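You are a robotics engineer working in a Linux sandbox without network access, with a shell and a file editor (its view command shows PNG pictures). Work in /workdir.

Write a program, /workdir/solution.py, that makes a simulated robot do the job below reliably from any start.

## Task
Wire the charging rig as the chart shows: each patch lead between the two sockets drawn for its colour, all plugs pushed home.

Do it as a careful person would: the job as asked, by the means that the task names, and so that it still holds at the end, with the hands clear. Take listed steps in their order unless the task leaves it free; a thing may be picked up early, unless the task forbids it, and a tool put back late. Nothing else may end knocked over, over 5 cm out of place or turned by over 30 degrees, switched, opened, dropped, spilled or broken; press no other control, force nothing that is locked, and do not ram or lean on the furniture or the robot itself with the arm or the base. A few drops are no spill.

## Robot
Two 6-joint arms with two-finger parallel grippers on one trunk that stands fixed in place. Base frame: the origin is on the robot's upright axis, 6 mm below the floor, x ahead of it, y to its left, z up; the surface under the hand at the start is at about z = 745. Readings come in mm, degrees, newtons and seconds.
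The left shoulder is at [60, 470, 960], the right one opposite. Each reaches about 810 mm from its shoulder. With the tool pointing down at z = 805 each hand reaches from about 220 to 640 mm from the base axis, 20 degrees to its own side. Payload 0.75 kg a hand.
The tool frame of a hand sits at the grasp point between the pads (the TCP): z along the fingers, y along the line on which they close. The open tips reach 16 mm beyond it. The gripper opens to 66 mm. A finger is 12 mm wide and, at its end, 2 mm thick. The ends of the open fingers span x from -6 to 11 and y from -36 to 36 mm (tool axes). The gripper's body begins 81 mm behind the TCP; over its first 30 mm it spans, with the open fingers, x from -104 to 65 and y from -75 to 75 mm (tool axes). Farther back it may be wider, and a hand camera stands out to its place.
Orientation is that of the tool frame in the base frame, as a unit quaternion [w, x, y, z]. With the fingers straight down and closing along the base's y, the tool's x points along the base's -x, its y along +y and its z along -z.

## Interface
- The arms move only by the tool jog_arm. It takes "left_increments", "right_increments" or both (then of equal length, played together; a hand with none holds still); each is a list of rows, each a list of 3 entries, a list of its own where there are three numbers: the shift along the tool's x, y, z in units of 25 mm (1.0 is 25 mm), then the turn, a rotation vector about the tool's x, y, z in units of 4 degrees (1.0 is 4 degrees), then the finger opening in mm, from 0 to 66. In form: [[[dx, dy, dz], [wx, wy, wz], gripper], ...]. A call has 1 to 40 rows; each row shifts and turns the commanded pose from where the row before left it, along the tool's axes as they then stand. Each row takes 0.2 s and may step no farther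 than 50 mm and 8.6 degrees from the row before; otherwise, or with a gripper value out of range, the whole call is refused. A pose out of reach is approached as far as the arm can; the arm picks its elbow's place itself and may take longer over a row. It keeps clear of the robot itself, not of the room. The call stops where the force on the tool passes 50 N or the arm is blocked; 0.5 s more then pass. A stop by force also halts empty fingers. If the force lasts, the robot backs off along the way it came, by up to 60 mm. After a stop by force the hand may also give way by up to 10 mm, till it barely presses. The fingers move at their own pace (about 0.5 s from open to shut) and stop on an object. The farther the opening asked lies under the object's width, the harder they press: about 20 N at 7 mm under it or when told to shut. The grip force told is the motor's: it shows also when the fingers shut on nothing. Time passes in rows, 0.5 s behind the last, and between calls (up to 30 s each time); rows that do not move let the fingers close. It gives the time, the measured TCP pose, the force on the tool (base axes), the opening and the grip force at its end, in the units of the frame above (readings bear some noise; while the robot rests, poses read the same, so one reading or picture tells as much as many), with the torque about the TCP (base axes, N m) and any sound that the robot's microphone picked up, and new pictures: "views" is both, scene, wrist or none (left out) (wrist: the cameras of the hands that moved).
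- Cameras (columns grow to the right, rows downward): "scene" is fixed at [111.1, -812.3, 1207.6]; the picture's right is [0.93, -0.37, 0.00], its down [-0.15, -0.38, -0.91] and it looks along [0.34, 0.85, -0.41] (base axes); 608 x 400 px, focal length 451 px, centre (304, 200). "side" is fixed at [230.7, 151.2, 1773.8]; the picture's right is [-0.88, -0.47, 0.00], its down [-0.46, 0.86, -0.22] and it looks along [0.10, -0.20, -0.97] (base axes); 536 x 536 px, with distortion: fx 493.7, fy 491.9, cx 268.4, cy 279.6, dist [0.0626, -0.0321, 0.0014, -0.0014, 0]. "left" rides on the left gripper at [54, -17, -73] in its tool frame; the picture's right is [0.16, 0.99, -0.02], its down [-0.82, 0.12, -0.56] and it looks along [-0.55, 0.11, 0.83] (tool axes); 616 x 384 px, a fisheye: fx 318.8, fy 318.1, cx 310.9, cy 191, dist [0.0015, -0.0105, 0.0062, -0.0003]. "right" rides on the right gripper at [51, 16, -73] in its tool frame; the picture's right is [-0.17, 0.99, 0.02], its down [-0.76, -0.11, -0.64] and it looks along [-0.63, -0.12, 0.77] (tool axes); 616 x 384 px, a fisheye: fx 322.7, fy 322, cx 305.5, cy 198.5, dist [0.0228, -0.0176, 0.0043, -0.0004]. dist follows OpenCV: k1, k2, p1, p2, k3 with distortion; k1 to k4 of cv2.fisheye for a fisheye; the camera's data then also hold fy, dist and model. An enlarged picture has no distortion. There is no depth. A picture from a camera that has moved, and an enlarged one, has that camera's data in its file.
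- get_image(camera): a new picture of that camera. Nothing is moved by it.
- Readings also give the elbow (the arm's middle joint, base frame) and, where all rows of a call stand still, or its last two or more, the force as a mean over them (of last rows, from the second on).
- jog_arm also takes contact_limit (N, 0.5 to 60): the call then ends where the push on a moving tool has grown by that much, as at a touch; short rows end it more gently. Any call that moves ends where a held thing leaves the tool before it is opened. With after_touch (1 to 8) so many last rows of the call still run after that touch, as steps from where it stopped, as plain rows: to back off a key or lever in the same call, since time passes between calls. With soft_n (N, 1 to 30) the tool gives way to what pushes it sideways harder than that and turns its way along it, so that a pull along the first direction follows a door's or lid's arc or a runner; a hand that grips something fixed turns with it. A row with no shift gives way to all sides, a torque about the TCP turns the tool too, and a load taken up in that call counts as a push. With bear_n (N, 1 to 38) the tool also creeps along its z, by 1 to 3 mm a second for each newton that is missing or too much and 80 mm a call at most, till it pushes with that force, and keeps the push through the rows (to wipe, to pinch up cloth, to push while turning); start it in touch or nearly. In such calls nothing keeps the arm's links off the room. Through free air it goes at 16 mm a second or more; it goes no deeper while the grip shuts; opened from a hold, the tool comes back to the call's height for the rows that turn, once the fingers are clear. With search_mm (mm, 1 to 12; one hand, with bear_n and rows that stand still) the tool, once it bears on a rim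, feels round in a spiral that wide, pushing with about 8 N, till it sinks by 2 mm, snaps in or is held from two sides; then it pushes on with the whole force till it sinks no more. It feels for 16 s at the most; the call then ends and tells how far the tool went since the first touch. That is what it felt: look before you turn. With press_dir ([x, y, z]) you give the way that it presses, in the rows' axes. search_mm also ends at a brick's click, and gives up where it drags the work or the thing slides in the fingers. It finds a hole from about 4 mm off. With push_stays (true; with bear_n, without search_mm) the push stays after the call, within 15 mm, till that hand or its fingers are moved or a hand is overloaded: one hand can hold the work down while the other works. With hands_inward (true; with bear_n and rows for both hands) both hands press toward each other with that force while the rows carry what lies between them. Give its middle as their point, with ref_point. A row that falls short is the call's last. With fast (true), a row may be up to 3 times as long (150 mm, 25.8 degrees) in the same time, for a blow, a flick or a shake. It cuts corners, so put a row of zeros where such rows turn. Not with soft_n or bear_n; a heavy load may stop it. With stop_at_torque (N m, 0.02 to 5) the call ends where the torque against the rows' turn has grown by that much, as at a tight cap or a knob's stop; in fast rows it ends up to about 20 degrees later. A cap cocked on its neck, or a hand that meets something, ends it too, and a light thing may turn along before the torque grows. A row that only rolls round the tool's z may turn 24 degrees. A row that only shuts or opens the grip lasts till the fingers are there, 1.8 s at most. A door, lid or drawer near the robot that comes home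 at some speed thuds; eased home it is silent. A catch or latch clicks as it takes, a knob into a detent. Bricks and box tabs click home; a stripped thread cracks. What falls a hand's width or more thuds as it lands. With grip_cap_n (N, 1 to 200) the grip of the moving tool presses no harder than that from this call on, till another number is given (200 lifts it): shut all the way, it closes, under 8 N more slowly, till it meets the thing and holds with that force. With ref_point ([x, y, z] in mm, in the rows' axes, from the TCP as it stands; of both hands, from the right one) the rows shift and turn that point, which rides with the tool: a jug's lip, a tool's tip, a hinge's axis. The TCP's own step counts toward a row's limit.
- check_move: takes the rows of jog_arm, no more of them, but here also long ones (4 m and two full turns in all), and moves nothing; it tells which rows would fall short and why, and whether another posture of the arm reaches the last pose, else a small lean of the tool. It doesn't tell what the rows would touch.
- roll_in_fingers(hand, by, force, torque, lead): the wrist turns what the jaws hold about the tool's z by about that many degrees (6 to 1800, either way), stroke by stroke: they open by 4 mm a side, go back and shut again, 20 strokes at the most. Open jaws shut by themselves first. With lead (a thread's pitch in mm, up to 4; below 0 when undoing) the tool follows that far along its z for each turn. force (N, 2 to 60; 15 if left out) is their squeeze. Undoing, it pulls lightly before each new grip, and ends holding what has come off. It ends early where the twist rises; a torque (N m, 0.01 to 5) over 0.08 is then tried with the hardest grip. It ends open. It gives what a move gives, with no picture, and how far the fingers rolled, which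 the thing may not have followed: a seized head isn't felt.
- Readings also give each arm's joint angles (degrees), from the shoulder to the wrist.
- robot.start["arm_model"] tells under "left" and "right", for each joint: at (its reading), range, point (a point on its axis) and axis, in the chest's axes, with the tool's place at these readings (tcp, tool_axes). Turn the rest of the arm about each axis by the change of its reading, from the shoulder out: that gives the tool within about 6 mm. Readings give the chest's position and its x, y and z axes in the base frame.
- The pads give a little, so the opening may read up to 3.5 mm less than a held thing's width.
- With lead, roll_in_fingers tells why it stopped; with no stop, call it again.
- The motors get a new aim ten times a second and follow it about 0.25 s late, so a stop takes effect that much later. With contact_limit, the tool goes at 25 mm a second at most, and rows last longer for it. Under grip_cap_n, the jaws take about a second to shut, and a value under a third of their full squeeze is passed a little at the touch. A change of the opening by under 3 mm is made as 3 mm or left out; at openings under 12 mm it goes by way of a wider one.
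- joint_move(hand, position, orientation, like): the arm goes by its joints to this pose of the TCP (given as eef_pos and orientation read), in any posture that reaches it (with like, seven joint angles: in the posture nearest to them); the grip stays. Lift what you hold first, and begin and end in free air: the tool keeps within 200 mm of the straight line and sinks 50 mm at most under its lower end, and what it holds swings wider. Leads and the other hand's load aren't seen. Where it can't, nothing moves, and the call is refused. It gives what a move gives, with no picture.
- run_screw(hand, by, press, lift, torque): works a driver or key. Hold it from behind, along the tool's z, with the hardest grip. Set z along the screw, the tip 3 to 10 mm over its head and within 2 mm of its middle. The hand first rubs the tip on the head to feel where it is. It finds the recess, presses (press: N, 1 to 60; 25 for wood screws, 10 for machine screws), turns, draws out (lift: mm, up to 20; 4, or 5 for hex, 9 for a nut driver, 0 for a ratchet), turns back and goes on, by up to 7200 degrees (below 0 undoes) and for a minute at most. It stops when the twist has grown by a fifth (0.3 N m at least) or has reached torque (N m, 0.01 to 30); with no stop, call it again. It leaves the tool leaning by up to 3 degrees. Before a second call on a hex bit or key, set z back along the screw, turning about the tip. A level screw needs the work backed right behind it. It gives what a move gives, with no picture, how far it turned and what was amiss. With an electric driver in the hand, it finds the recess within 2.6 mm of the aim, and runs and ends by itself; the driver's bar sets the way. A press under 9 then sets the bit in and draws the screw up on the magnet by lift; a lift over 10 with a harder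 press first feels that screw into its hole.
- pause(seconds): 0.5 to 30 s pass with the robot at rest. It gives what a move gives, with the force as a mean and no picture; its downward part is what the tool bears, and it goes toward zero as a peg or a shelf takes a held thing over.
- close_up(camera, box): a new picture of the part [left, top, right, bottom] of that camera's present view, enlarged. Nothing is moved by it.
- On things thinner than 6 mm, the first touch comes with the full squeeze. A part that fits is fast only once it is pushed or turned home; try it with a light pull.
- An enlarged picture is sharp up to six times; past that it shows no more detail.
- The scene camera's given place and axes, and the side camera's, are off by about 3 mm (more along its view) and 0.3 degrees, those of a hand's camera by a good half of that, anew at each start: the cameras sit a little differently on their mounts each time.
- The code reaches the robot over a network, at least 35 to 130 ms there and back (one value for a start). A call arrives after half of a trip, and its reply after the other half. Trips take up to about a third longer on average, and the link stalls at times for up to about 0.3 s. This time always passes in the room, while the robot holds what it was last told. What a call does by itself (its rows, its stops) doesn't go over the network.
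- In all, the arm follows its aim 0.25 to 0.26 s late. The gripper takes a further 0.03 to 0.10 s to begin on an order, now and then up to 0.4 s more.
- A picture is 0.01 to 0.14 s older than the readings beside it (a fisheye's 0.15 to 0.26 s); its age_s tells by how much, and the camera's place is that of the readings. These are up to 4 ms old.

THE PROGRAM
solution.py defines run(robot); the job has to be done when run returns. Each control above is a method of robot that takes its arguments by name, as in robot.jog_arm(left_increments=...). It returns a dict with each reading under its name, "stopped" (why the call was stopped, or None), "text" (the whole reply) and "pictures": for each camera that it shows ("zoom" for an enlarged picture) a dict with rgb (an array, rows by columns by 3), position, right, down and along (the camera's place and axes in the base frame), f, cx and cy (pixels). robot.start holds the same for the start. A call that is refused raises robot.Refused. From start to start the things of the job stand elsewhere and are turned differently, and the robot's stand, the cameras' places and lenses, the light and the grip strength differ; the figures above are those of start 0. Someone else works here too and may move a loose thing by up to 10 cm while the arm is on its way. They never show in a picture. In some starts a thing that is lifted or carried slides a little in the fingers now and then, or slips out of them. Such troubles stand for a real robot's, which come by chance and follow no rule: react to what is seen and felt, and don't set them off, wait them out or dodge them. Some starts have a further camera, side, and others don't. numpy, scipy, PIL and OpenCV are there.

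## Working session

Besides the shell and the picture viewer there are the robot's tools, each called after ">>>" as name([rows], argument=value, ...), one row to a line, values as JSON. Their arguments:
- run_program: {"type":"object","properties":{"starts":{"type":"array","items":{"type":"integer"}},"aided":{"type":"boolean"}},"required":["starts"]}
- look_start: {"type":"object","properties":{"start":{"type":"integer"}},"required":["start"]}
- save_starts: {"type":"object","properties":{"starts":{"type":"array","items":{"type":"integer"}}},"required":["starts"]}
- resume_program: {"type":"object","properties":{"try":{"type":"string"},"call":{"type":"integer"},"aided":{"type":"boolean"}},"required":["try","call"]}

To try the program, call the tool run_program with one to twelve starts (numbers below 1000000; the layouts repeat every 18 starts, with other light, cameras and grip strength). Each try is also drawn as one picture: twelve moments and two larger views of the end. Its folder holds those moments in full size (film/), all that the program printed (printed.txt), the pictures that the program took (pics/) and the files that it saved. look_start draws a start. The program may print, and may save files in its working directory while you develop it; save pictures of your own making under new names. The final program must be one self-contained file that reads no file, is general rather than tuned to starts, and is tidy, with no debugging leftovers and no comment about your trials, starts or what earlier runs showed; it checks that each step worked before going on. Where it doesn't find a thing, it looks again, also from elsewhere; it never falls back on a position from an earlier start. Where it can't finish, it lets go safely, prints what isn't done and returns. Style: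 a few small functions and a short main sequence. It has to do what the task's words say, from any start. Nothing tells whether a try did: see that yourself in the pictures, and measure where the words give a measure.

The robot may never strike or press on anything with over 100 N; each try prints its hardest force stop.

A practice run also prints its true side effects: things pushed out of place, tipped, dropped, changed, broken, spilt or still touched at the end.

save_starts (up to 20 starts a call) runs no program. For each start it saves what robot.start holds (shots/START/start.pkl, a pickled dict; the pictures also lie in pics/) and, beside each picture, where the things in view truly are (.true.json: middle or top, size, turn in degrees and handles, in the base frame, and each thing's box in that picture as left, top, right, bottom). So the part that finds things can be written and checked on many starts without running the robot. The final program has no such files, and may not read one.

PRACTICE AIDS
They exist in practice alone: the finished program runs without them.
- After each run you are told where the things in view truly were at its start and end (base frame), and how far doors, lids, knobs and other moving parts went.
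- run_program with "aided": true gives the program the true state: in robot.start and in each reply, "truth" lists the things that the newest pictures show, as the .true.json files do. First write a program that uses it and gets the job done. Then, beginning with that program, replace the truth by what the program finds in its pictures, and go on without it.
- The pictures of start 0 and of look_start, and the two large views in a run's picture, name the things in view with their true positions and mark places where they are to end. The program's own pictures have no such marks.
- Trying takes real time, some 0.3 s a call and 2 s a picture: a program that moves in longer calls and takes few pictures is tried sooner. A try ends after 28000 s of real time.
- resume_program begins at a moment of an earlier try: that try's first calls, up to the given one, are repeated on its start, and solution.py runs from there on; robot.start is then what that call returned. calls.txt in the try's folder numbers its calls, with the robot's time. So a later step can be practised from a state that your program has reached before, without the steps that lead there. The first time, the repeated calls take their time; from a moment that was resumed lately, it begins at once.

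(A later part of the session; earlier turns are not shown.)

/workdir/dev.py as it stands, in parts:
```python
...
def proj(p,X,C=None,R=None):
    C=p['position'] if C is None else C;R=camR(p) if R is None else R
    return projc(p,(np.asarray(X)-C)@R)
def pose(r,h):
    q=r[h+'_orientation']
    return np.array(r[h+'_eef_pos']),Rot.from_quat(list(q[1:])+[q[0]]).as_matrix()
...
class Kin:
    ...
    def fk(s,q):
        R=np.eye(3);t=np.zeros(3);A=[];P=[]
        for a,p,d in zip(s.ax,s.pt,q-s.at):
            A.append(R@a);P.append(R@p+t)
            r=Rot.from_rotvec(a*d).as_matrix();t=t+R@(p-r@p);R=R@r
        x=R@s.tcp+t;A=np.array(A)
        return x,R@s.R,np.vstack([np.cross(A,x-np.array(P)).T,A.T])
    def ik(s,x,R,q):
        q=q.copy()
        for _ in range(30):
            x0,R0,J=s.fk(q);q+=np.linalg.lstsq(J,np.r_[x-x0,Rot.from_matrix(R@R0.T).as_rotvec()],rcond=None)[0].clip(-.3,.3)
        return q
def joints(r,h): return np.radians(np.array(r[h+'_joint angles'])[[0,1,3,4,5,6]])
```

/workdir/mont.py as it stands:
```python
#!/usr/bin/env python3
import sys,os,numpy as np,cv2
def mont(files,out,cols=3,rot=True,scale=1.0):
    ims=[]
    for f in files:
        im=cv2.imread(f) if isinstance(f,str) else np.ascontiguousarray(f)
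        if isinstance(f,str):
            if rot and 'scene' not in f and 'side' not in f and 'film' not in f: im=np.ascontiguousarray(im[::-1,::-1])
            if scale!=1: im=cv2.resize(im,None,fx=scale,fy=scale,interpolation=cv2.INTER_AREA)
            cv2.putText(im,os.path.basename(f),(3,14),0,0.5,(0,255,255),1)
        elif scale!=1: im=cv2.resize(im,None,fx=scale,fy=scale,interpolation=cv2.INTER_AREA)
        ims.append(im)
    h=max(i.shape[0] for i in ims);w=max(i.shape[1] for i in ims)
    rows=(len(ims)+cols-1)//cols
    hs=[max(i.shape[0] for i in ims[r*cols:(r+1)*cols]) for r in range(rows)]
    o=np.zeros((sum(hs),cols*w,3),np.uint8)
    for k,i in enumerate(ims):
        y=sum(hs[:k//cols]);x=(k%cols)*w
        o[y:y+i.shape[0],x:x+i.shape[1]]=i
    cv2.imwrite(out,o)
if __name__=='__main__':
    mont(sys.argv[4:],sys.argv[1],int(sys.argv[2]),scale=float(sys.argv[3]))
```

View /workdir/tmp/m.png

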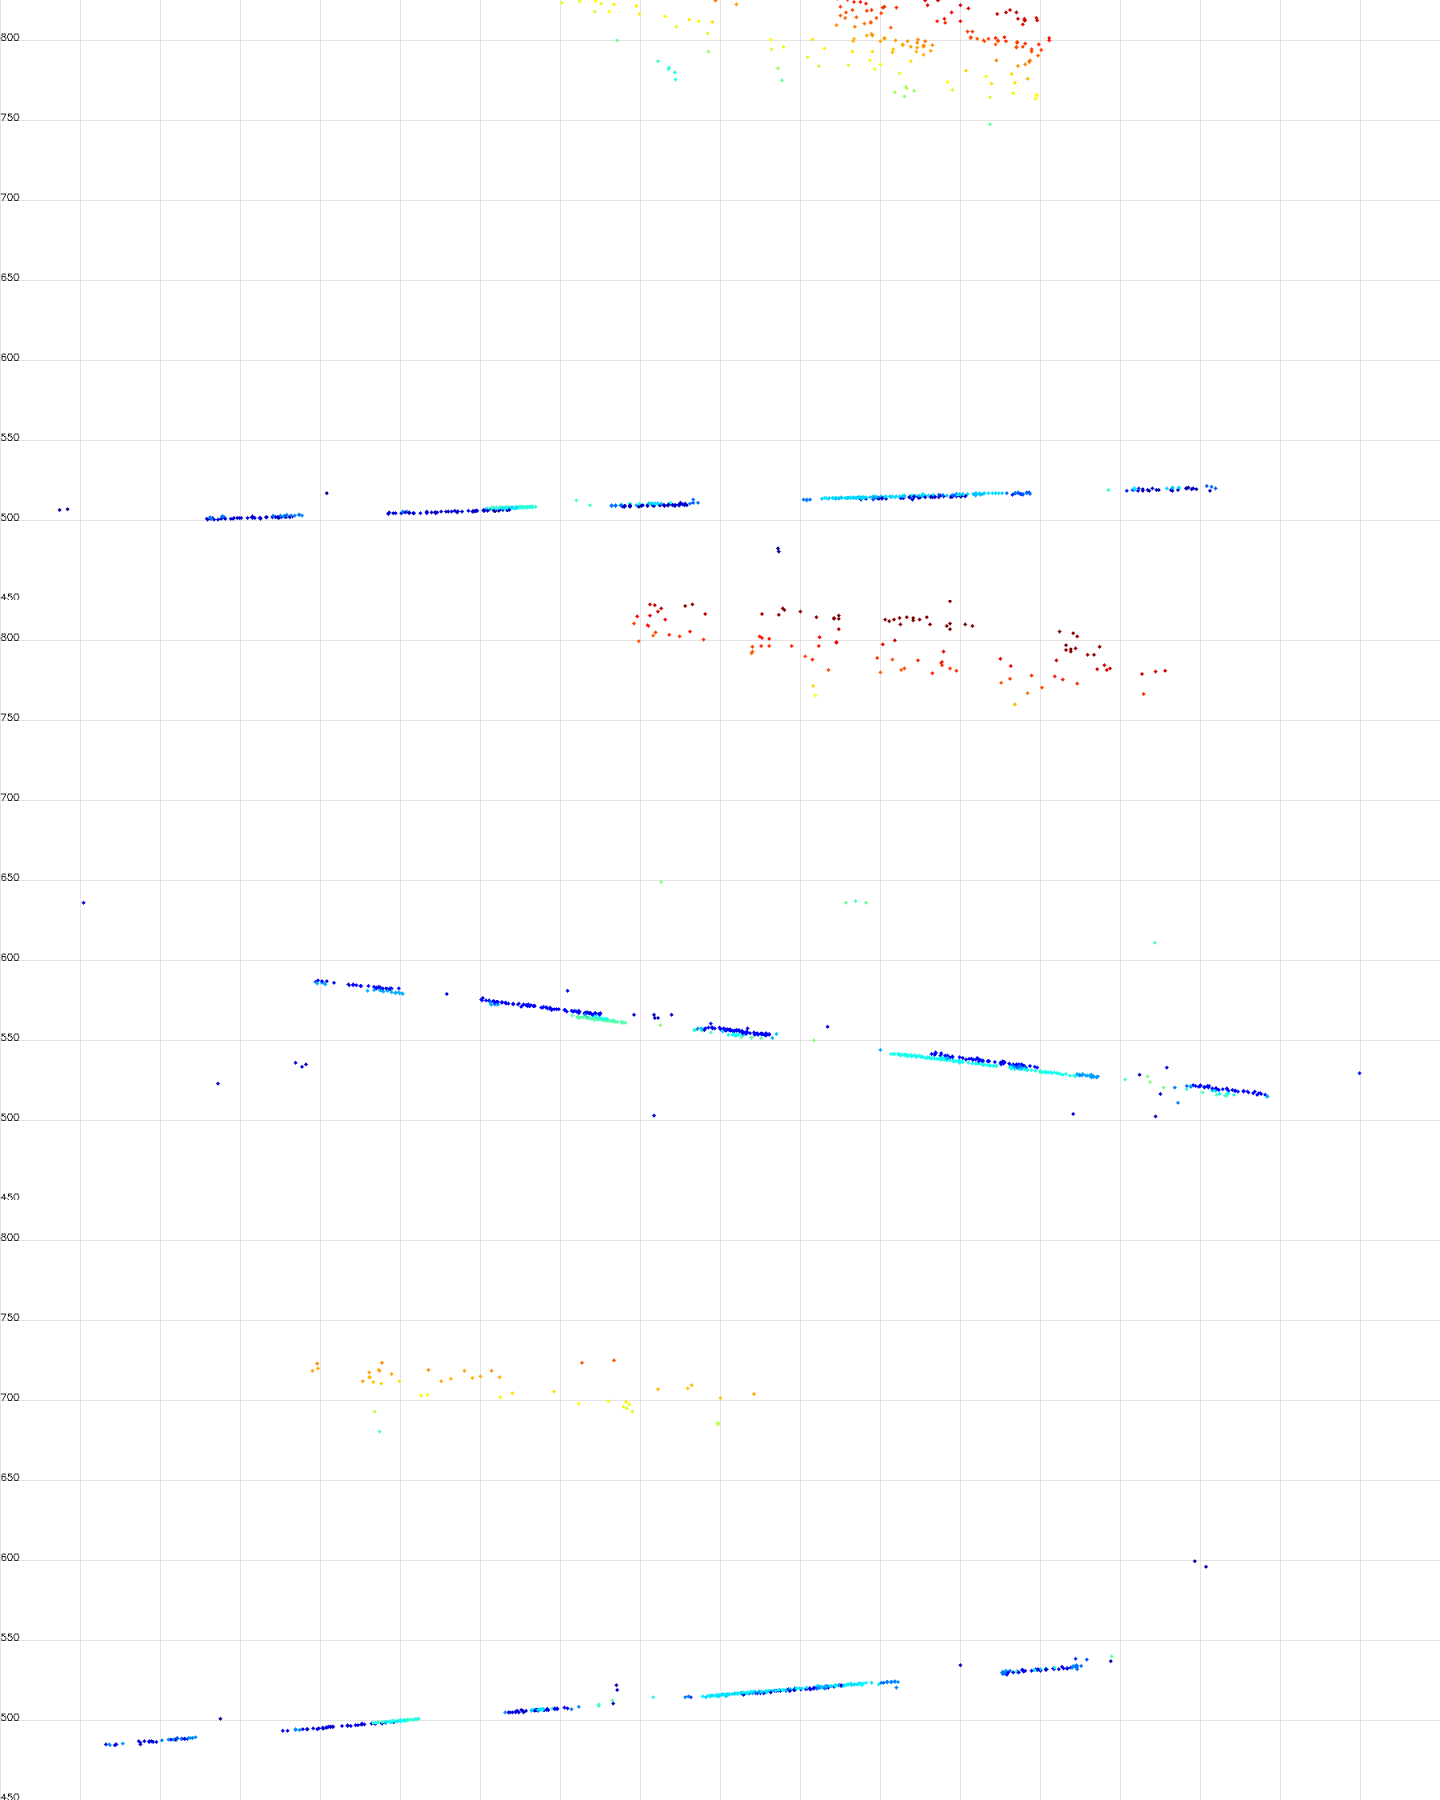

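```bash
cd /workdir && python3 -c "
from dev import *
L=pickle.load(open('runs/003_start5/log.pkl','rb'))
for h,c,r in L[:12]:
    if 'left' in r.get('pictures',{}):
        P,M=pose(r,'left');p=r['pictures']['left'];print(M.T@(p['position']-P),M.T@p['along']*100,p['age_s'])
"
(cat dev.py; cat <<'EOF'
DOWN=np.diag([-1.,1,-1])
def ori(yaw,tilt,roll=0):
    return Rot.from_euler('ZXY',[yaw,roll,-tilt],degrees=True).as_matrix()@DOWN
def run(robot):
    log=[('start',None,robot.start)]
    cmd={h:pose(robot.start,h) for h in ('left','right')}
    K={h:Kin(robot.start,h) for h in cmd}
    def play(h,poses,g=66,tag='',**kw):
        rows=[]
        for p,R in poses:
            p0,R0=cmd[h]
            rows.append([list(R0.T@(p-p0)/25),list(np.degrees(Rot.from_matrix(R0.T@R).as_rotvec())/4),g]);cmd[h]=(p,R)
        r=robot.jog_arm(**{h+'_increments':rows},**kw)
        if r['stopped'] or 'out of reach' in r['text']: print(r['text'])
        r['tag']=tag;log.append((h,cmd[h],r));return r
    def go(h,p,R,g=66,step=30,**kw):
        p=np.array(p,float);p0,R0=cmd[h]
        rv=Rot.from_matrix(R0.T@R).as_rotvec()
        n=int(max(1,np.ceil(np.linalg.norm(p-p0)/step),np.ceil(np.degrees(np.linalg.norm(rv))/6)))
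        return play(h,[(p0+(p-p0)*i/n,R0@Rot.from_rotvec(rv*i/n).as_matrix()) for i in list(range(1,n+1))+[n,n]],g,**kw)
    for h,p in (('left',[470,200,880]),('right',[470,-100,880])):
        r=go(h,p,ori(0,20))
        q0=K[h].ik(*cmd[h],joints(r,h))
        def jq(ds,tag):
            r=play(h,[K[h].fk(q0+np.radians(d)*np.array([1,1.5,1,1,1,1]))[:2] for d in ds],tag=tag)
            q=K[h].ik(*pose(r,h),q0)
            print(h,tag,np.round(ds[-1],2),np.degrees(q-q0),np.degrees(joints(r,h)-q0),pose(r,h)[0]-p,r[h+'_ft_force'])
        for d in np.r_[np.arange(0,2,.1),np.arange(2,-1,-.1)]: jq([d],'stair')
        for k in range(3): jq([-.9]*5,'hold')
        for k in range(6):
            s=(-1)**k
            jq([s*2.],'away')
            jq([s*a*(-1)**i for i,a in enumerate(np.linspace(1.4,0,15))],'dither')
        for k in range(6):
            s=(-1)**k
            jq([s*3.],'away')
            jq(list(s*np.linspace(3,0,8)),'ramp')
        print(robot.check_move(**{h+'_increments':[[[0,0,0],[0,0,0],66]]})['text'])
        print(robot.check_move(**{h+'_increments':[[[-20,0,0],[0,0,0],66]]})['text'])
        go(h,[350,np.sign(p[1])*400,1000],ori(0,10))
    pickle.dump(log,open('log.pkl','wb'))
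EOF
) > solution.py
```

```text
[ 47.73  -8.68 -72.01] [-61.24  21.51  76.07] 0.218
[ 47.46  -8.7  -71.99] [-61.31  21.48  76.02] 0.217
[ 47.61  -8.52 -71.76] [-61.26  21.34  76.11] 0.24
[ 47.42  -8.41 -71.4 ] [-61.27  21.52  76.04] 0.231
[ 47.5   -8.94 -71.95] [-61.22  21.53  76.08] 0.224
[ 47.85  -8.79 -71.76] [-61.31  21.47  76.02] 0.223
[ 47.63  -8.66 -71.7 ] [-61.28  21.48  76.05] 0.214
[ 47.47  -8.61 -71.66] [-61.25  21.55  76.06] 0.239
[ 47.22  -8.72 -71.77] [-61.23  21.34  76.13] 0.229
[ 47.61  -9.06 -71.67] [-61.35  21.55  75.98] 0.209
[ 47.39  -8.57 -72.01] [-61.21  21.42  76.12] 0.235
```

>>> run_program(starts=[0])

```text
start 0: the program crashed; ended at 47 s after 55 calls; force stops 0; side effects: none; picture: runs/004_start0/film.png
truly, at the start (base frame, mm): red patch lead middle [380.0, 96.0, 749.0]; red patch plug middle [471.0, 149.0, 752.0], turned -73.0 degrees; red patch plug middle [480.0, 95.0, 752.0], turned -74.0 degrees; yellow patch lead middle [392.0, 309.0, 748.0]; yellow patch plug middle [497.0, 294.0, 752.0], turned -112.0 degrees; yellow patch plug middle [478.0, 246.0, 752.0], turned -112.0 degrees; purple patch lead middle [338.0, -138.0, 748.0]; purple patch plug middle [439.0, -121.0, 752.0], turned -95.0 degrees; purple patch plug middle [434.0, -173.0, 752.0], turned -95.0 degrees; black patch lead middle [360.0, 9.0, 749.0]; black patch plug middle [458.0, -29.0, 752.0], turned -124.0 degrees; black patch plug middle [430.0, -74.0, 752.0], turned -127.0 degrees; blue patch lead middle [280.0, -362.0, 749.0]; blue patch plug middle [378.0, -331.0, 752.0], turned -87.0 degrees; blue patch plug middle [379.0, -383.0, 752.0], turned -89.0 degrees; green patch lead middle [296.0, -291.0, 748.0]
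truly, at the end (base frame, mm): red patch lead middle [380.0, 96.0, 749.0]; red patch plug middle [471.0, 149.0, 752.0], turned -73.0 degrees; red patch plug middle [480.0, 95.0, 752.0], turned -74.0 degrees; yellow patch lead middle [392.0, 309.0, 748.0]; yellow patch plug middle [497.0, 294.0, 752.0], turned -112.0 degrees; yellow patch plug middle [478.0, 246.0, 752.0], turned -112.0 degrees; purple patch lead middle [338.0, -138.0, 748.0]; purple patch plug middle [439.0, -121.0, 752.0], turned -95.0 degrees; purple patch plug middle [434.0, -173.0, 752.0], turned -95.0 degrees; black patch lead middle [360.0, 9.0, 749.0]; black patch plug middle [458.0, -29.0, 752.0], turned -124.0 degrees; black patch plug middle [430.0, -74.0, 752.0], turned -127.0 degrees; blue patch lead middle [280.0, -362.0, 749.0]; blue patch plug middle [378.0, -331.0, 752.0], turned -87.0 degrees; blue patch plug middle [379.0, -383.0, 752.0], turned -89.0 degrees; green patch lead middle [296.0, -291.0, 748.0]
 0.05 -0.08] [ -7.1   1.1 -15.3] [1.4, -2.7, -3.9]
left stair -0.0 [ 0.17  1.12  0.43  0.54  0.11 -0.01] [ 0.19  1.15  0.43  0.54  0.15 -0.08] [ -5.3   0.8 -12.3] [4.3, -3.6, -2.7]
left stair -0.1 [-0.11  1.03  0.4   0.54  0.09 -0.29] [-0.11  1.05  0.43  0.64  0.05 -0.38] [ -3.7   2.5 -11.3] [0.3, -0.5, -3.1]
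left stair -0.2 [-0.25  1.    0.39  0.27  0.01 -0.38] [-0.21  1.05  0.43  0.04  0.05 -0.08] [ -2.3   3.7 -10.8] [-0.2, 0.2, -3.0]
left stair -0.3 [-0.17  0.94  0.27  0.04  0.04 -0.19] [-0.21  0.95  0.33  0.04  0.05 -0.08] [-1.7  3.1 -9.5] [0.8, -0.6, -3.9]
left stair -0.4 [-0.36  0.89  0.    0.19 -0.05 -0.71] [-0.41  0.85  0.03  0.24 -0.05 -0.88] [ 0.4  2.9 -7.7] [-0.6, -0.2, -3.9]
left stair -0.5 [-0.49  0.52 -0.    0.13 -0.59 -0.67] [-0.41  0.55 -0.07  0.04 -0.55 -0.58] [ 2.8  2.2 -4. ] [3.2, -2.8, -2.6]
left stair -0.6 [-0.55  0.53 -0.17 -0.15 -0.53 -0.59] [-0.61  0.55 -0.17  0.04 -0.55 -0.78] [ 4.2  2.7 -3.1] [-0.1, 0.0, -4.8]
left stair -0.7 [-0.75  0.25 -0.25  0.09 -0.49 -0.98] [-0.81  0.25 -0.17  0.04 -0.55 -0.88] [ 5.3  3.3 -0.4] [1.8, -1.3, -3.3]
left stair -0.8 [-0.81  0.15 -0.24 -0.43 -0.65 -0.71] [-0.81  0.15 -0.27 -0.46 -0.55 -0.68] [6.9 4.2 0.8] [1.2, -1.0, -4.1]
left stair -0.9 [-0.91 -0.12 -0.4  -0.23 -0.49 -1.47] [-0.91 -0.15 -0.37 -0.26 -0.55 -1.38] [7.7 4.2 3.8] [0.1, -0.3, -4.5]
left hold -0.9 [-0.91 -0.12 -0.4  -0.23 -0.49 -1.47] [-0.91 -0.15 -0.37 -0.26 -0.55 -1.38] [7.7 4.2 3.8] [0.2, -0.9, -4.0]
left hold -0.9 [-0.91 -0.12 -0.4  -0.23 -0.49 -1.47] [-0.91 -0.15 -0.37 -0.26 -0.55 -1.38] [7.7 4.2 3.8] [-0.2, -1.2, -3.3]
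left hold -0.9 [-0.92 -0.11 -0.42 -0.22 -0.49 -1.48] [-0.91 -0.15 -0.37 -0.26 -0.55 -1.38] [7.8 4.2 3.8] [0.6, -0.5, -3.6]
Traceback (most recent call last):
  File "solution.py", line 90, in run
    jq([s*2.],'away')
    ~~^^^^^^^^^^^^^^^
  File "solution.py", line 83, in jq
    r=play(h,[K[h].fk(q0+np.radians(d)*np.array([1,1.5,1,1,1,1]))[:2] for d in ds],tag=tag)
  File "solution.py", line 71, in play
    r=robot.jog_arm(**{h+'_increments':rows},**kw)
Refused: row 1 steps farther than a row can; nothing moved
```

>>> save_starts(starts=[18,19,20,21,22,23,36,37,38,54,55,72,90,108,126,144])

```text
shots/18: start.pkl, pics/000_scene.true.json, pics/000_right.true.json, pics/000_left.true.json, pics/000_side.true.json
shots/19: start.pkl, pics/000_scene.true.json, pics/000_right.true.json, pics/000_left.true.json, pics/000_side.true.json
shots/20: start.pkl, pics/000_scene.true.json, pics/000_right.true.json, pics/000_left.true.json, pics/000_side.true.json
shots/21: start.pkl, pics/000_scene.true.json, pics/000_right.true.json, pics/000_left.true.json, pics/000_side.true.json
shots/22: start.pkl, pics/000_scene.true.json, pics/000_right.true.json, pics/000_left.true.json, pics/000_side.true.json
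shots/23: start.pkl, pics/000_scene.true.json, pics/000_right.true.json, pics/000_left.true.json, pics/000_side.true.json
shots/36: start.pkl, pics/000_scene.true.json, pics/000_right.true.json, pics/000_left.true.json, pics/000_side.true.json
shots/37: start.pkl, pics/000_scene.true.json, pics/000_right.true.json, pics/000_left.true.json, pics/000_side.true.json
shots/38: start.pkl, pics/000_scene.true.json, pics/000_right.true.json, pics/000_left.true.json, pics/000_side.true.json
shots/54: start.pkl, pics/000_scene.true.json, pics/000_right.true.json, pics/000_left.true.json, pics/000_side.true.json
shots/55: start.pkl, pics/000_scene.true.json, pics/000_right.true.json, pics/000_left.true.json, pics/000_side.true.json
shots/72: start.pkl, pics/000_scene.true.json, pics/000_right.true.json, pics/000_left.true.json, pics/000_side.true.json
shots/90: start.pkl, pics/000_scene.true.json, pics/000_right.true.json, pics/000_left.true.json, pics/000_side.true.json
shots/108: start.pkl, pics/000_scene.true.json, pics/000_right.true.json, pics/000_left.true.json, pics/000_side.true.json
shots/126: start.pkl, pics/000_scene.true.json, pics/000_right.true.json, pics/000_left.true.json, pics/000_side.true.json
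shots/144: start.pkl, pics/000_scene.true.json, pics/000_right.true.json, pics/000_left.true.json, pics/000_side.true.json
```

```bash
cd /workdir && head -55 runs/004_start0/printed.txt; python3 -c "
from dev import *
for i in (0,18,36,54,72,90,108,126,144,1,19,37,55,2,20,38):
    T={}
    for f in glob.glob(f'shots/{i}/pics/*.true.json'):
        for t in json.load(open(f))['things']:
            T[(t['name'],tuple(t.get('centre',t.get('top',[]))))]=t
    print(i,[(k[0].split()[0],tuple(int(x) for x in k[1]),t['yaw']+90) for k,t in sorted(T.items()) if 'plug' in k[0]][::2], set(tuple(t['size']) for k,t in T.items() if 'plug' in k[0]))
from mont import mont
mont([pickle.load(open(f'shots/{i}/start.pkl','rb'))['pictures']['side']['rgb'][...,::-1] for i in (18,36,54,72,90,108,126,144,19)],'tmp/m.png')
"
```

```text
left stair 0.0 [ 0.24 -0.2  -0.45  0.66  0.34 -0.04] [ 0.19 -0.15 -0.57  0.64  0.45 -0.08] [-0.8 -3.7  3.5] [0.6, -0.9, 2.1]
left stair 0.1 [ 0.22 -0.2  -0.14  0.58  0.04  0.06] [ 0.19 -0.15 -0.27  0.54  0.15  0.02] [-1.3 -3.1  2.1] [2.7, -2.9, 2.0]
left stair 0.2 [ 0.22 -0.14 -0.19  0.59  0.19  0.04] [ 0.19 -0.15 -0.17  0.54  0.15  0.02] [-1.5 -2.9  1.7] [3.1, -0.7, 0.7]
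left stair 0.3 [ 0.25 -0.14  0.12  0.52  0.21  0.14] [ 0.19 -0.15  0.13  0.54  0.15  0.22] [-3.  -1.8  0. ] [-0.3, 1.4, 1.6]
left stair 0.4 [ 0.4  -0.09  0.26  0.58  0.32  0.26] [ 0.39 -0.15  0.43  0.54  0.15  0.32] [-4.7 -2.1 -1.3] [2.2, -1.4, 2.3]
left stair 0.5 [ 0.37 -0.18  0.43  1.19  0.07  0.02] [ 0.39 -0.15  0.43  1.14  0.15  0.12] [-5.8 -3.1 -1.6] [-1.2, 0.8, 1.9]
left stair 0.6 [0.36 0.08 0.33 1.18 0.23 0.01] [0.39 0.05 0.43 1.14 0.15 0.12] [-5.9 -2.7 -3.4] [-0.1, 1.8, 2.2]
left stair 0.7 [0.57 0.09 0.58 1.18 0.29 0.36] [0.59 0.05 0.63 1.14 0.15 0.32] [-8.2 -3.1 -4.9] [2.0, 0.3, 1.7]
left stair 0.8 [0.58 0.42 0.67 1.36 0.52 0.27] [0.59 0.45 0.63 1.34 0.45 0.32] [-9.9 -2.2 -8.5] [-2.1, 1.9, 1.3]
left stair 0.9 [0.62 0.41 0.73 1.34 0.49 0.32] [0.59 0.45 0.73 1.34 0.45 0.32] [-10.2  -2.3  -8.6] [1.5, -1.4, 2.1]
left stair 1.0 [0.75 0.53 1.04 1.57 0.82 0.45] [0.79 0.55 1.03 1.54 0.85 0.52] [-13.6  -1.5 -11.7] [-2.3, 2.3, 1.0]
left stair 1.1 [0.98 0.78 1.07 1.51 0.93 0.61] [0.99 0.85 1.03 1.54 0.95 0.62] [-15.2  -2.3 -13.9] [-2.5, 2.7, 1.7]
left stair 1.2 [1.11 0.91 1.03 1.44 1.04 1.02] [1.09 0.95 1.03 1.54 0.95 0.92] [-16.   -2.8 -14.9] [-1.2, 0.9, 1.1]
left stair 1.3 [1.19 1.11 1.08 1.49 1.06 1.09] [1.19 1.15 1.03 1.54 1.05 1.12] [-17.   -3.  -16.8] [0.2, 1.2, 1.5]
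left stair 1.4 [1.37 1.28 1.12 1.52 1.15 1.38] [1.39 1.25 1.13 1.54 1.15 1.32] [-18.5  -3.7 -18.5] [-0.6, 0.1, 1.2]
left stair 1.5 [1.38 1.43 1.21 1.73 1.41 1.36] [1.39 1.45 1.23 1.74 1.45 1.42] [-20.1  -2.9 -20.5] [-1.6, 1.6, 2.2]
left stair 1.6 [1.34 1.48 1.3  1.92 1.42 1.33] [1.39 1.55 1.33 1.74 1.45 1.42] [-20.8  -2.5 -21.5] [1.3, -0.4, 3.6]
left stair 1.7 [1.53 1.71 1.31 1.99 1.81 1.57] [1.49 1.75 1.33 2.04 1.75 1.62] [-23.1  -2.6 -23.7] [-1.5, 1.7, 1.5]
left stair 1.8 [1.74 1.79 1.37 2.15 1.86 1.69] [1.79 1.75 1.43 2.04 1.85 1.72] [-24.9  -3.8 -24.8] [0.3, -1.2, 3.6]
left stair 1.9 [1.98 1.95 1.76 2.01 1.72 2.21] [1.99 1.95 1.73 2.04 1.75 2.12] [-27.5  -3.8 -27.9] [1.5, -1.4, 3.2]
left stair 2.0 [2.01 2.04 1.9  2.11 1.73 2.08] [1.99 2.05 1.93 2.04 1.75 2.22] [-28.7  -3.5 -29.4] [0.9, -1.0, 2.1]
left stair 1.9 [2.01 2.12 1.96 2.2  1.84 2.14] [1.99 2.15 1.93 2.04 1.85 2.22] [-29.5  -3.  -30.5] [-3.8, 3.8, 1.0]
left stair 1.8 [2.03 2.26 1.82 2.33 2.08 2.05] [1.99 2.25 1.93 2.24 1.95 2.12] [-29.9  -3.1 -31.1] [-1.6, 0.3, 2.4]
left stair 1.7 [1.91 2.26 1.89 2.23 1.55 1.6 ] [1.89 2.25 1.93 2.24 1.55 1.62] [-28.3  -3.3 -31.1] [-0.4, -0.6, 1.4]
left stair 1.6 [1.84 2.26 1.88 1.8  1.57 1.79] [1.79 2.25 1.93 1.94 1.55 1.62] [-27.1  -2.1 -30.8] [-1.8, 1.5, -1.2]
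left stair 1.5 [1.68 2.25 1.68 1.86 1.57 1.57] [1.59 2.25 1.73 1.94 1.55 1.42] [-25.5  -1.9 -29.8] [-5.5, 3.8, -0.2]
left stair 1.4 [1.46 2.22 1.7  2.   1.27 1.19] [1.49 2.25 1.73 1.94 1.25 1.22] [-24.1  -1.4 -29.6] [-0.6, 0.8, -0.2]
left stair 1.3 [1.26 2.24 1.64 2.03 1.27 1.07] [1.29 2.25 1.73 1.94 1.25 1.22] [-23.   -0.3 -29.5] [-2.8, 2.6, -1.7]
left stair 1.2 [1.08 2.26 1.63 1.75 1.13 0.85] [1.09 2.25 1.73 1.74 1.05 0.92] [-21.3   1.  -29.4] [0.8, -0.9, -1.5]
left stair 1.1 [1.06 2.25 1.65 1.63 1.06 1.04] [1.09 2.25 1.63 1.64 1.05 1.02] [-20.9   1.2 -29.3] [-3.5, 1.7, -2.3]
left stair 1.0 [1.01 2.28 1.54 1.44 1.14 1.08] [0.99 2.25 1.63 1.44 1.05 1.02] [-20.    1.7 -28.9] [-1.5, 1.7, -3.0]
left stair 0.9 [0.89 2.25 1.39 1.48 0.76 0.62] [0.89 2.25 1.43 1.44 0.65 0.72] [-17.9   0.8 -27.7] [2.1, -2.1, -1.7]
left stair 0.8 [0.8  2.26 1.39 1.38 0.65 0.61] [0.79 2.25 1.43 1.34 0.65 0.72] [-17.1   1.3 -27.7] [-2.0, 1.3, -4.0]
left stair 0.7 [0.65 2.29 1.32 1.32 0.74 0.48] [0.69 2.25 1.43 1.34 0.65 0.42] [-16.2   2.4 -27.6] [-0.7, -0.4, -3.8]
left stair 0.6 [0.63 2.22 1.29 1.34 0.68 0.44] [0.59 2.25 1.33 1.34 0.65 0.42] [-15.7   2.2 -26.8] [0.3, -0.4, -3.4]
left stair 0.5 [0.5  2.22 0.86 1.09 0.66 0.43] [0.49 2.25 0.83 1.04 0.65 0.42] [-12.6   1.8 -24.5] [0.8, 0.3, -3.9]
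left stair 0.4 [0.52 2.01 0.71 0.76 0.51 0.17] [0.49 2.05 0.73 0.84 0.45 0.22] [-10.7   1.  -21.6] [3.1, -2.2, -2.9]
left stair 0.3 [0.47 1.73 0.66 0.8  0.32 0.08] [0.49 1.65 0.73 0.84 0.25 0.12] [ -9.5   0.3 -18.9] [4.5, -4.3, -2.4]
left stair 0.2 [ 0.36  1.42  0.79  0.84  0.15 -0.06] [0.39 1.45 0.73 0.84 0.25 0.12] [ -8.9   0.7 -16.9] [1.7, -2.2, -5.2]
left stair 0.1 [ 0.2   1.34  0.61  0.81  0.13 -0.1 ] [ 0.19  1.35  0.63  0.84  0.05 -0.08] [ -7.1   1.1 -15.3] [1.4, -2.7, -3.9]
left stair -0.0 [ 0.17  1.12  0.43  0.54  0.11 -0.01] [ 0.19  1.15  0.43  0.54  0.15 -0.08] [ -5.3   0.8 -12.3] [4.3, -3.6, -2.7]
left stair -0.1 [-0.11  1.03  0.4   0.54  0.09 -0.29] [-0.11  1.05  0.43  0.64  0.05 -0.38] [ -3.7   2.5 -11.3] [0.3, -0.5, -3.1]
left stair -0.2 [-0.25  1.    0.39  0.27  0.01 -0.38] [-0.21  1.05  0.43  0.04  0.05 -0.08] [ -2.3   3.7 -10.8] [-0.2, 0.2, -3.0]
left stair -0.3 [-0.17  0.94  0.27  0.04  0.04 -0.19] [-0.21  0.95  0.33  0.04  0.05 -0.08] [-1.7  3.1 -9.5] [0.8, -0.6, -3.9]
left stair -0.4 [-0.36  0.89  0.    0.19 -0.05 -0.71] [-0.41  0.85  0.03  0.24 -0.05 -0.88] [ 0.4  2.9 -7.7] [-0.6, -0.2, -3.9]
left stair -0.5 [-0.49  0.52 -0.    0.13 -0.59 -0.67] [-0.41  0.55 -0.07  0.04 -0.55 -0.58] [ 2.8  2.2 -4. ] [3.2, -2.8, -2.6]
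left stair -0.6 [-0.55  0.53 -0.17 -0.15 -0.53 -0.59] [-0.61  0.55 -0.17  0.04 -0.55 -0.78] [ 4.2  2.7 -3.1] [-0.1, 0.0, -4.8]
left stair -0.7 [-0.75  0.25 -0.25  0.09 -0.49 -0.98] [-0.81  0.25 -0.17  0.04 -0.55 -0.88] [ 5.3  3.3 -0.4] [1.8, -1.3, -3.3]
left stair -0.8 [-0.81  0.15 -0.24 -0.43 -0.65 -0.71] [-0.81  0.15 -0.27 -0.46 -0.55 -0.68] [6.9 4.2 0.8] [1.2, -1.0, -4.1]
left stair -0.9 [-0.91 -0.12 -0.4  -0.23 -0.49 -1.47] [-0.91 -0.15 -0.37 -0.26 -0.55 -1.38] [7.7 4.2 3.8] [0.1, -0.3, -4.5]
left hold -0.9 [-0.91 -0.12 -0.4  -0.23 -0.49 -1.47] [-0.91 -0.15 -0.37 -0.26 -0.55 -1.38] [7.7 4.2 3.8] [0.2, -0.9, -4.0]
left hold -0.9 [-0.91 -0.12 -0.4  -0.23 -0.49 -1.47] [-0.91 -0.15 -0.37 -0.26 -0.55 -1.38] [7.7 4.2 3.8] [-0.2, -1.2, -3.3]
left hold -0.9 [-0.92 -0.11 -0.42 -0.22 -0.49 -1.48] [-0.91 -0.15 -0.37 -0.26 -0.55 -1.38] [7.8 4.2 3.8] [0.6, -0.5, -3.6]
Traceback (most recent call last):
0 [('black', (430, -74, 752), -37.0), ('blue', (378, -331, 752), 3.0), ('purple', (434, -173, 752), -5.0), ('red', (471, 149, 752), 17.0), ('yellow', (478, 246, 752), -22.0)] {(12.0, 12.0, 55.0)}
18 [('black', (430, -74, 752), -37.0), ('blue', (378, -331, 752), 3.0), ('purple', (434, -173, 752), -5.0), ('red', (471, 149, 752), 17.0), ('yellow', (478, 246, 752), -22.0)] {(12.0, 12.0, 55.0)}
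36 [('black', (430, -74, 752), -37.0), ('blue', (378, -331, 752), 3.0), ('purple', (434, -173, 752), -5.0), ('red', (471, 149, 752), 17.0), ('yellow', (478, 246, 752), -22.0)] {(12.0, 12.0, 55.0)}
54 [('black', (430, -74, 752), -37.0), ('blue', (378, -331, 752), 3.0), ('purple', (434, -173, 752), -5.0), ('red', (471, 149, 752), 17.0), ('yellow', (478, 246, 752), -22.0)] {(12.0, 12.0, 55.0)}
72 [('black', (430, -74, 752), -37.0), ('blue', (378, -331, 752), 3.0), ('purple', (434, -173, 752), -5.0), ('red', (471, 149, 752), 17.0), ('yellow', (478, 246, 752), -22.0)] {(12.0, 12.0, 55.0)}
90 [('black', (430, -74, 752), -37.0), ('blue', (378, -331, 752), 3.0), ('purple', (434, -173, 752), -5.0), ('red', (471, 149, 752), 17.0), ('yellow', (478, 246, 752), -22.0)] {(12.0, 12.0, 55.0)}
108 [('black', (430, -74, 752), -37.0), ('blue', (378, -331, 752), 3.0), ('purple', (434, -173, 752), -5.0), ('red', (471, 149, 752), 17.0), ('yellow', (478, 246, 752), -22.0)] {(12.0, 12.0, 55.0)}
126 [('black', (430, -74, 752), -37.0), ('blue', (378, -331, 752), 3.0), ('purple', (434, -173, 752), -5.0), ('red', (471, 149, 752), 17.0), ('yellow', (478, 246, 752), -22.0)] {(12.0, 12.0, 55.0)}
144 [('black', (430, -74, 752), -37.0), ('blue', (378, -331, 752), 3.0), ('purple', (434, -173, 752), -5.0), ('red', (471, 149, 752), 17.0), ('yellow', (478, 246, 752), -22.0)] {(12.0, 12.0, 55.0)}
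1 [('black', (463, 206, 748), -30.0), ('blue', (408, -229, 748), -43.0), ('purple', (458, 93, 748), 3.0), ('red', (419, 268, 748), -29.0), ('yellow', (533, 501, 748), 8.0)] {(11.0, 11.0, 52.0)}
19 [('black', (463, 206, 748), -30.0), ('blue', (408, -229, 748), -43.0), ('purple', (458, 93, 748), 3.0), ('red', (420, 268, 748), -29.0), ('yellow', (533, 500, 748), 8.0)] {(11.0, 11.0, 52.0)}
37 [('black', (463, 206, 748), -30.0), ('blue', (408, -229, 748), -43.0), ('purple', (458, 93, 748), 3.0), ('red', (420, 268, 748), -29.0), ('yellow', (533, 500, 748), 8.0)] {(11.0, 11.0, 52.0)}
55 [('black', (463, 206, 748), -30.0), ('blue', (408, -229, 748), -43.0), ('purple', (458, 93, 748), 3.0), ('red', (420, 268, 748), -29.0), ('yellow', (533, 500, 748), 8.0)] {(11.0, 11.0, 52.0)}
2 [('black', (400, 61, 749), -27.0), ('blue', (368, -323, 749), 267.0), ('purple', (402, -38, 749), 25.0), ('red', (405, 176, 749), -29.0), ('yellow', (380, 396, 749), 27.0)] {(12.0, 12.0, 55.0)}
20 [('black', (400, 61, 749), -27.0), ('blue', (368, -323, 749), 263.0), ('purple', (402, -38, 749), 25.0), ('red', (405, 176, 749), -29.0), ('yellow', (380, 396, 749), 27.0)] {(12.0, 12.0, 55.0)}
38 [('black', (400, 61, 749), -27.0), ('blue', (368, -323, 749), 259.0), ('purple', (402, -38, 749), 25.0), ('red', (405, 176, 749), -29.0), ('yellow', (380, 396, 749), 27.0)] {(12.0, 12.0, 55.0)}
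```

View /workdir/tmp/m.png

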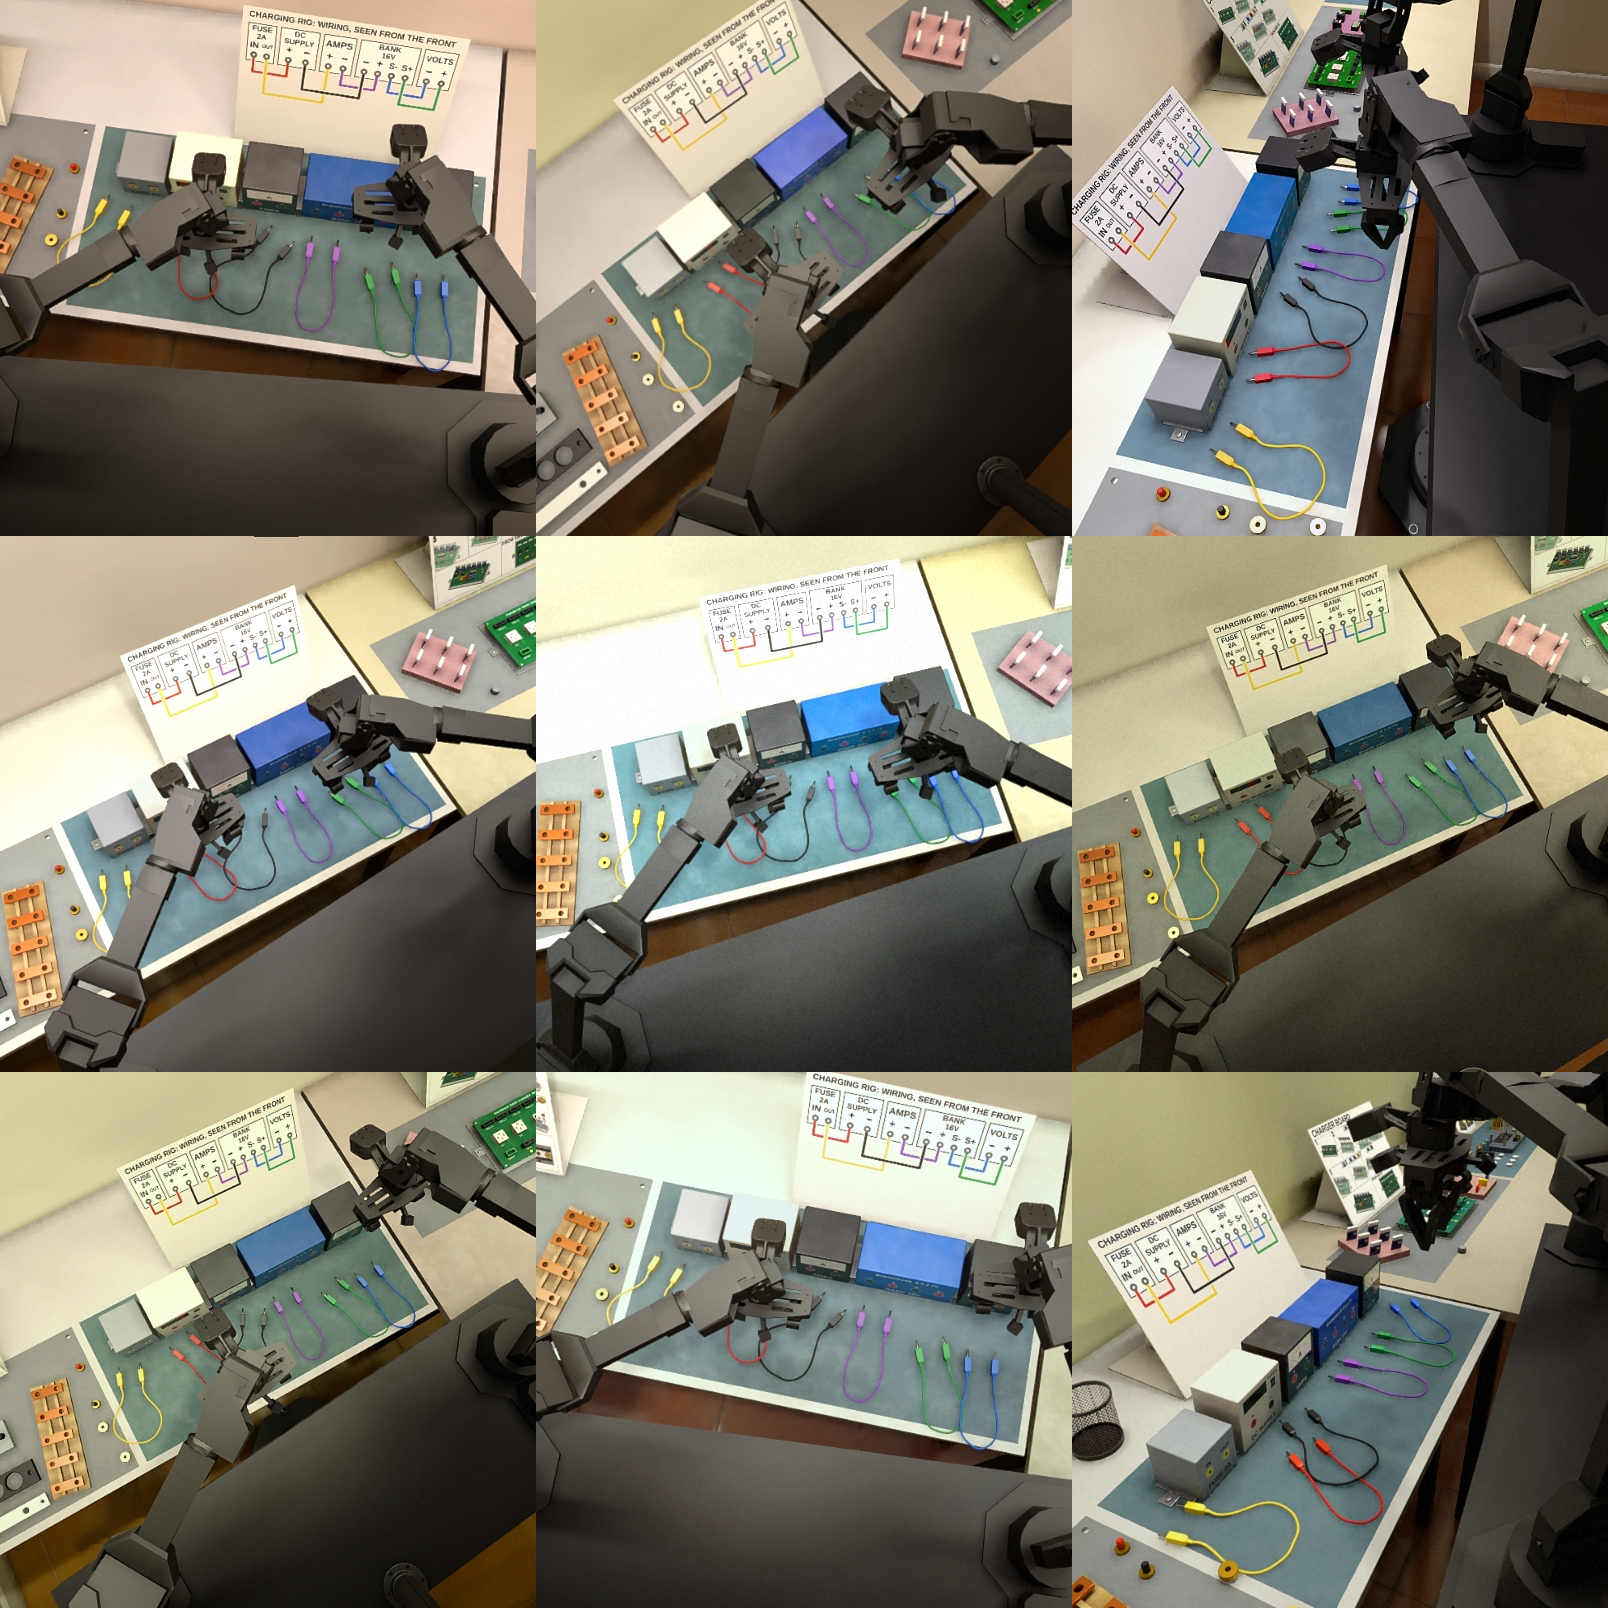

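```bash
cd /workdir && df -h . | tail -1; (cat dev.py; cat <<'EOF'
DOWN=np.diag([-1.,1,-1])
def ori(yaw,tilt,roll=0):
    return Rot.from_euler('ZXY',[yaw,roll,-tilt],degrees=True).as_matrix()@DOWN
def run(robot):
    log=[('start',None,robot.start)]
    cmd={h:pose(robot.start,h) for h in ('left','right')}
    K={h:Kin(robot.start,h) for h in cmd}
    def play(h,poses,g=66,tag='',**kw):
        rows=[]
        for p,R in poses:
            p0,R0=cmd[h]
            rows.append([list(R0.T@(p-p0)/25),list(np.degrees(Rot.from_matrix(R0.T@R).as_rotvec())/4),g]);cmd[h]=(p,R)
        r=robot.jog_arm(**{h+'_increments':rows},**kw)
        if r['stopped'] or 'out of reach' in r['text']: print(r['text']); cmd[h]=pose(r,h)
        r['tag']=tag;log.append((h,cmd[h],r));return r
    def go(h,p,R,g=66,step=30,**kw):
        p=np.array(p,float);p0,R0=cmd[h]
        rv=Rot.from_matrix(R0.T@R).as_rotvec()
        n=int(max(1,np.ceil(np.linalg.norm(p-p0)/step),np.ceil(np.degrees(np.linalg.norm(rv))/6)))
        return play(h,[(p0+(p-p0)*i/n,R0@Rot.from_rotvec(rv*i/n).as_matrix()) for i in list(range(1,n+1))+[n,n]],g,**kw)
    def zoom(c,X,rad,p=None):
        p=p or robot.start['pictures'][c];u=proj(p,X);w=rad*p['f']/np.linalg.norm(X-p['position'])
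        log.append(('zoom',None,robot.close_up(camera=c,box=[max(0,int(v)) for v in (u[0]-w,u[1]-w,u[0]+w,u[1]+w)])))
    h='right'
    sc=robot.start['pictures']['scene']['position']
    go('left',[350,400,1000],ori(0,10))
    p=np.array([520,-300,1080.]);d=p+[0,0,60]-sc;az=np.degrees(np.arctan2(d[1],d[0]));el=np.degrees(np.arcsin(-d[2]/np.linalg.norm(d)))
    go(h,p,ori(az,-el));zoom('scene',p+[0,0,65],100)
    go(h,p,ori(az,-el),g=12);zoom('scene',p+[0,0,30],55)
    go(h,p,ori(az-90,0,-el),g=12);zoom('scene',p+[0,0,70],110);zoom('scene',p+[0,0,15],40)
    go(h,[350,-400,1000],ori(0,10))
    for h,p in (('left',[470,200,880]),):
        r=go(h,p,ori(0,20))
        q0=K[h].ik(*cmd[h],joints(r,h))
        def jq(ds,tag):
            r=play(h,[K[h].fk(q0+np.radians(d)*np.array([.5,1.5,.7,.7,.5,.5]))[:2] for d in ds],tag=tag)
            q=K[h].ik(*pose(r,h),q0)
            print(h,tag,np.round(ds[-1],2),np.degrees(q-q0),pose(r,h)[0]-p,r[h+'_ft_force'])
        for k in range(6):
            s=(-1)**k
            jq([s*2.],'away')
            jq([s*a*(-1)**i for i,a in enumerate(np.linspace(1.4,0,15))],'dither')
        for k in range(6):
            s=(-1)**k
            jq([s*1.5,s*3.],'away')
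            jq(list(s*np.linspace(3,0,8)),'ramp')
        print(robot.check_move(**{h+'_increments':[[[0,0,0],[0,0,0],66]]})['text'])
        print(robot.check_move(**{h+'_increments':[[[-20,0,0],[0,0,0],66]]})['text'])
    h='left'
    for p,R in (([490,300,790],ori(-22,0)),([475,335,790],ori(-80,20))):
        r=go(h,np.add(p,[0,0,80]),R);r=go(h,p,R,views='wrist');zoom(h,np.array([497,294,752.]),38,r['pictures'][h])
    go(h,[440,300,880],ori(0,20),g=0)
    go(h,[480,100,830],ori(0,20),g=0)
    go(h,[510,100,805],ori(0,20),g=20,views='wrist')
    for x in range(513,600,3):
        r=go(h,[x,100,805],ori(0,20),g=20,views='wrist',tag='push')
        q=K[h].ik(*pose(r,h),joints(r,h));qc=K[h].ik(*cmd[h],q)
        print(x,pose(r,h)[0],np.degrees(qc-q),r[h+'_ft_force'],r[h+'_ft_torque'],K[h].fk(q)[2][0])
        if r[h+'_ft_force'][0]<-28 or r['stopped']: break
    go(h,[480,100,805],ori(0,20),g=20)
    pickle.dump(log,open('log.pkl','wb'))
EOF
) > solution.py
```

```text
/dev/vda        252G  1.9G   80G   3% /
```

>>> run_program(starts=[0], aided=true)

```text
start 0: the program crashed; ended at 18 s after 12 calls; force stops 0; side effects: none; picture: runs/006_start0/film.png
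truly, at the start (base frame, mm): red patch lead middle [380.0, 96.0, 749.0]; red patch plug middle [471.0, 149.0, 752.0], turned -73.0 degrees; red patch plug middle [480.0, 95.0, 752.0], turned -74.0 degrees; yellow patch lead middle [392.0, 309.0, 748.0]; yellow patch plug middle [497.0, 294.0, 752.0], turned -112.0 degrees; yellow patch plug middle [478.0, 246.0, 752.0], turned -112.0 degrees; purple patch lead middle [338.0, -138.0, 748.0]; purple patch plug middle [439.0, -121.0, 752.0], turned -95.0 degrees; purple patch plug middle [434.0, -173.0, 752.0], turned -95.0 degrees; black patch lead middle [360.0, 9.0, 749.0]; black patch plug middle [458.0, -29.0, 752.0], turned -124.0 degrees; black patch plug middle [430.0, -74.0, 752.0], turned -127.0 degrees; blue patch lead middle [280.0, -362.0, 749.0]; blue patch plug middle [378.0, -331.0, 752.0], turned -87.0 degrees; blue patch plug middle [379.0, -383.0, 752.0], turned -89.0 degrees; green patch lead middle [296.0, -291.0, 748.0]
truly, at the end (base frame, mm): red patch lead middle [380.0, 96.0, 749.0]; red patch plug middle [471.0, 149.0, 752.0], turned -73.0 degrees; red patch plug middle [480.0, 95.0, 752.0], turned -74.0 degrees; yellow patch lead middle [392.0, 309.0, 748.0]; yellow patch plug middle [497.0, 294.0, 752.0], turned -112.0 degrees; yellow patch plug middle [478.0, 246.0, 752.0], turned -112.0 degrees; purple patch lead middle [338.0, -138.0, 748.0]; purple patch plug middle [439.0, -121.0, 752.0], turned -95.0 degrees; purple patch plug middle [434.0, -173.0, 752.0], turned -95.0 degrees; black patch lead middle [360.0, 9.0, 749.0]; black patch plug middle [458.0, -29.0, 752.0], turned -124.0 degrees; black patch plug middle [430.0, -74.0, 752.0], turned -127.0 degrees; blue patch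 lead middle [280.0, -362.0, 749.0]; blue patch plug middle [378.0, -331.0, 752.0], turned -87.0 degrees; blue patch plug middle [379.0, -383.0, 752.0], turned -89.0 degrees; green patch lead middle [296.0, -291.0, 748.0]
left away 2.0 [0.71 2.36 1.01 2.12 0.91 0.23] [-16.9   0.  -27.1] [-4.5, 3.5, 0.2]
Traceback (most recent call last):
  File "solution.py", line 100, in run
    jq([s*a*(-1)**i for i,a in enumerate(np.linspace(1.4,0,15))],'dither')
    ~~^^^^^^^^^^^^^^^^^^^^^^^^^^^^^^^^^^^^^^^^^^^^^^^^^^^^^^^^^^^^^^^^^^^^
  File "solution.py", line 94, in jq
    r=play(h,[K[h].fk(q0+np.radians(d)*np.array([.5,1.5,.7,.7,.5,.5]))[:2] for d in ds],tag=tag)
  File "solution.py", line 71, in play
    r=robot.jog_arm(**{h+'_increments':rows},**kw)
Refused: row 2 steps farther than a row can; nothing moved
```

```bash
cd /workdir && sed -i 's/np.linspace(1.4,0,15)/np.linspace(1.0,0,15)/' solution.py
```

```text
(no output)
```

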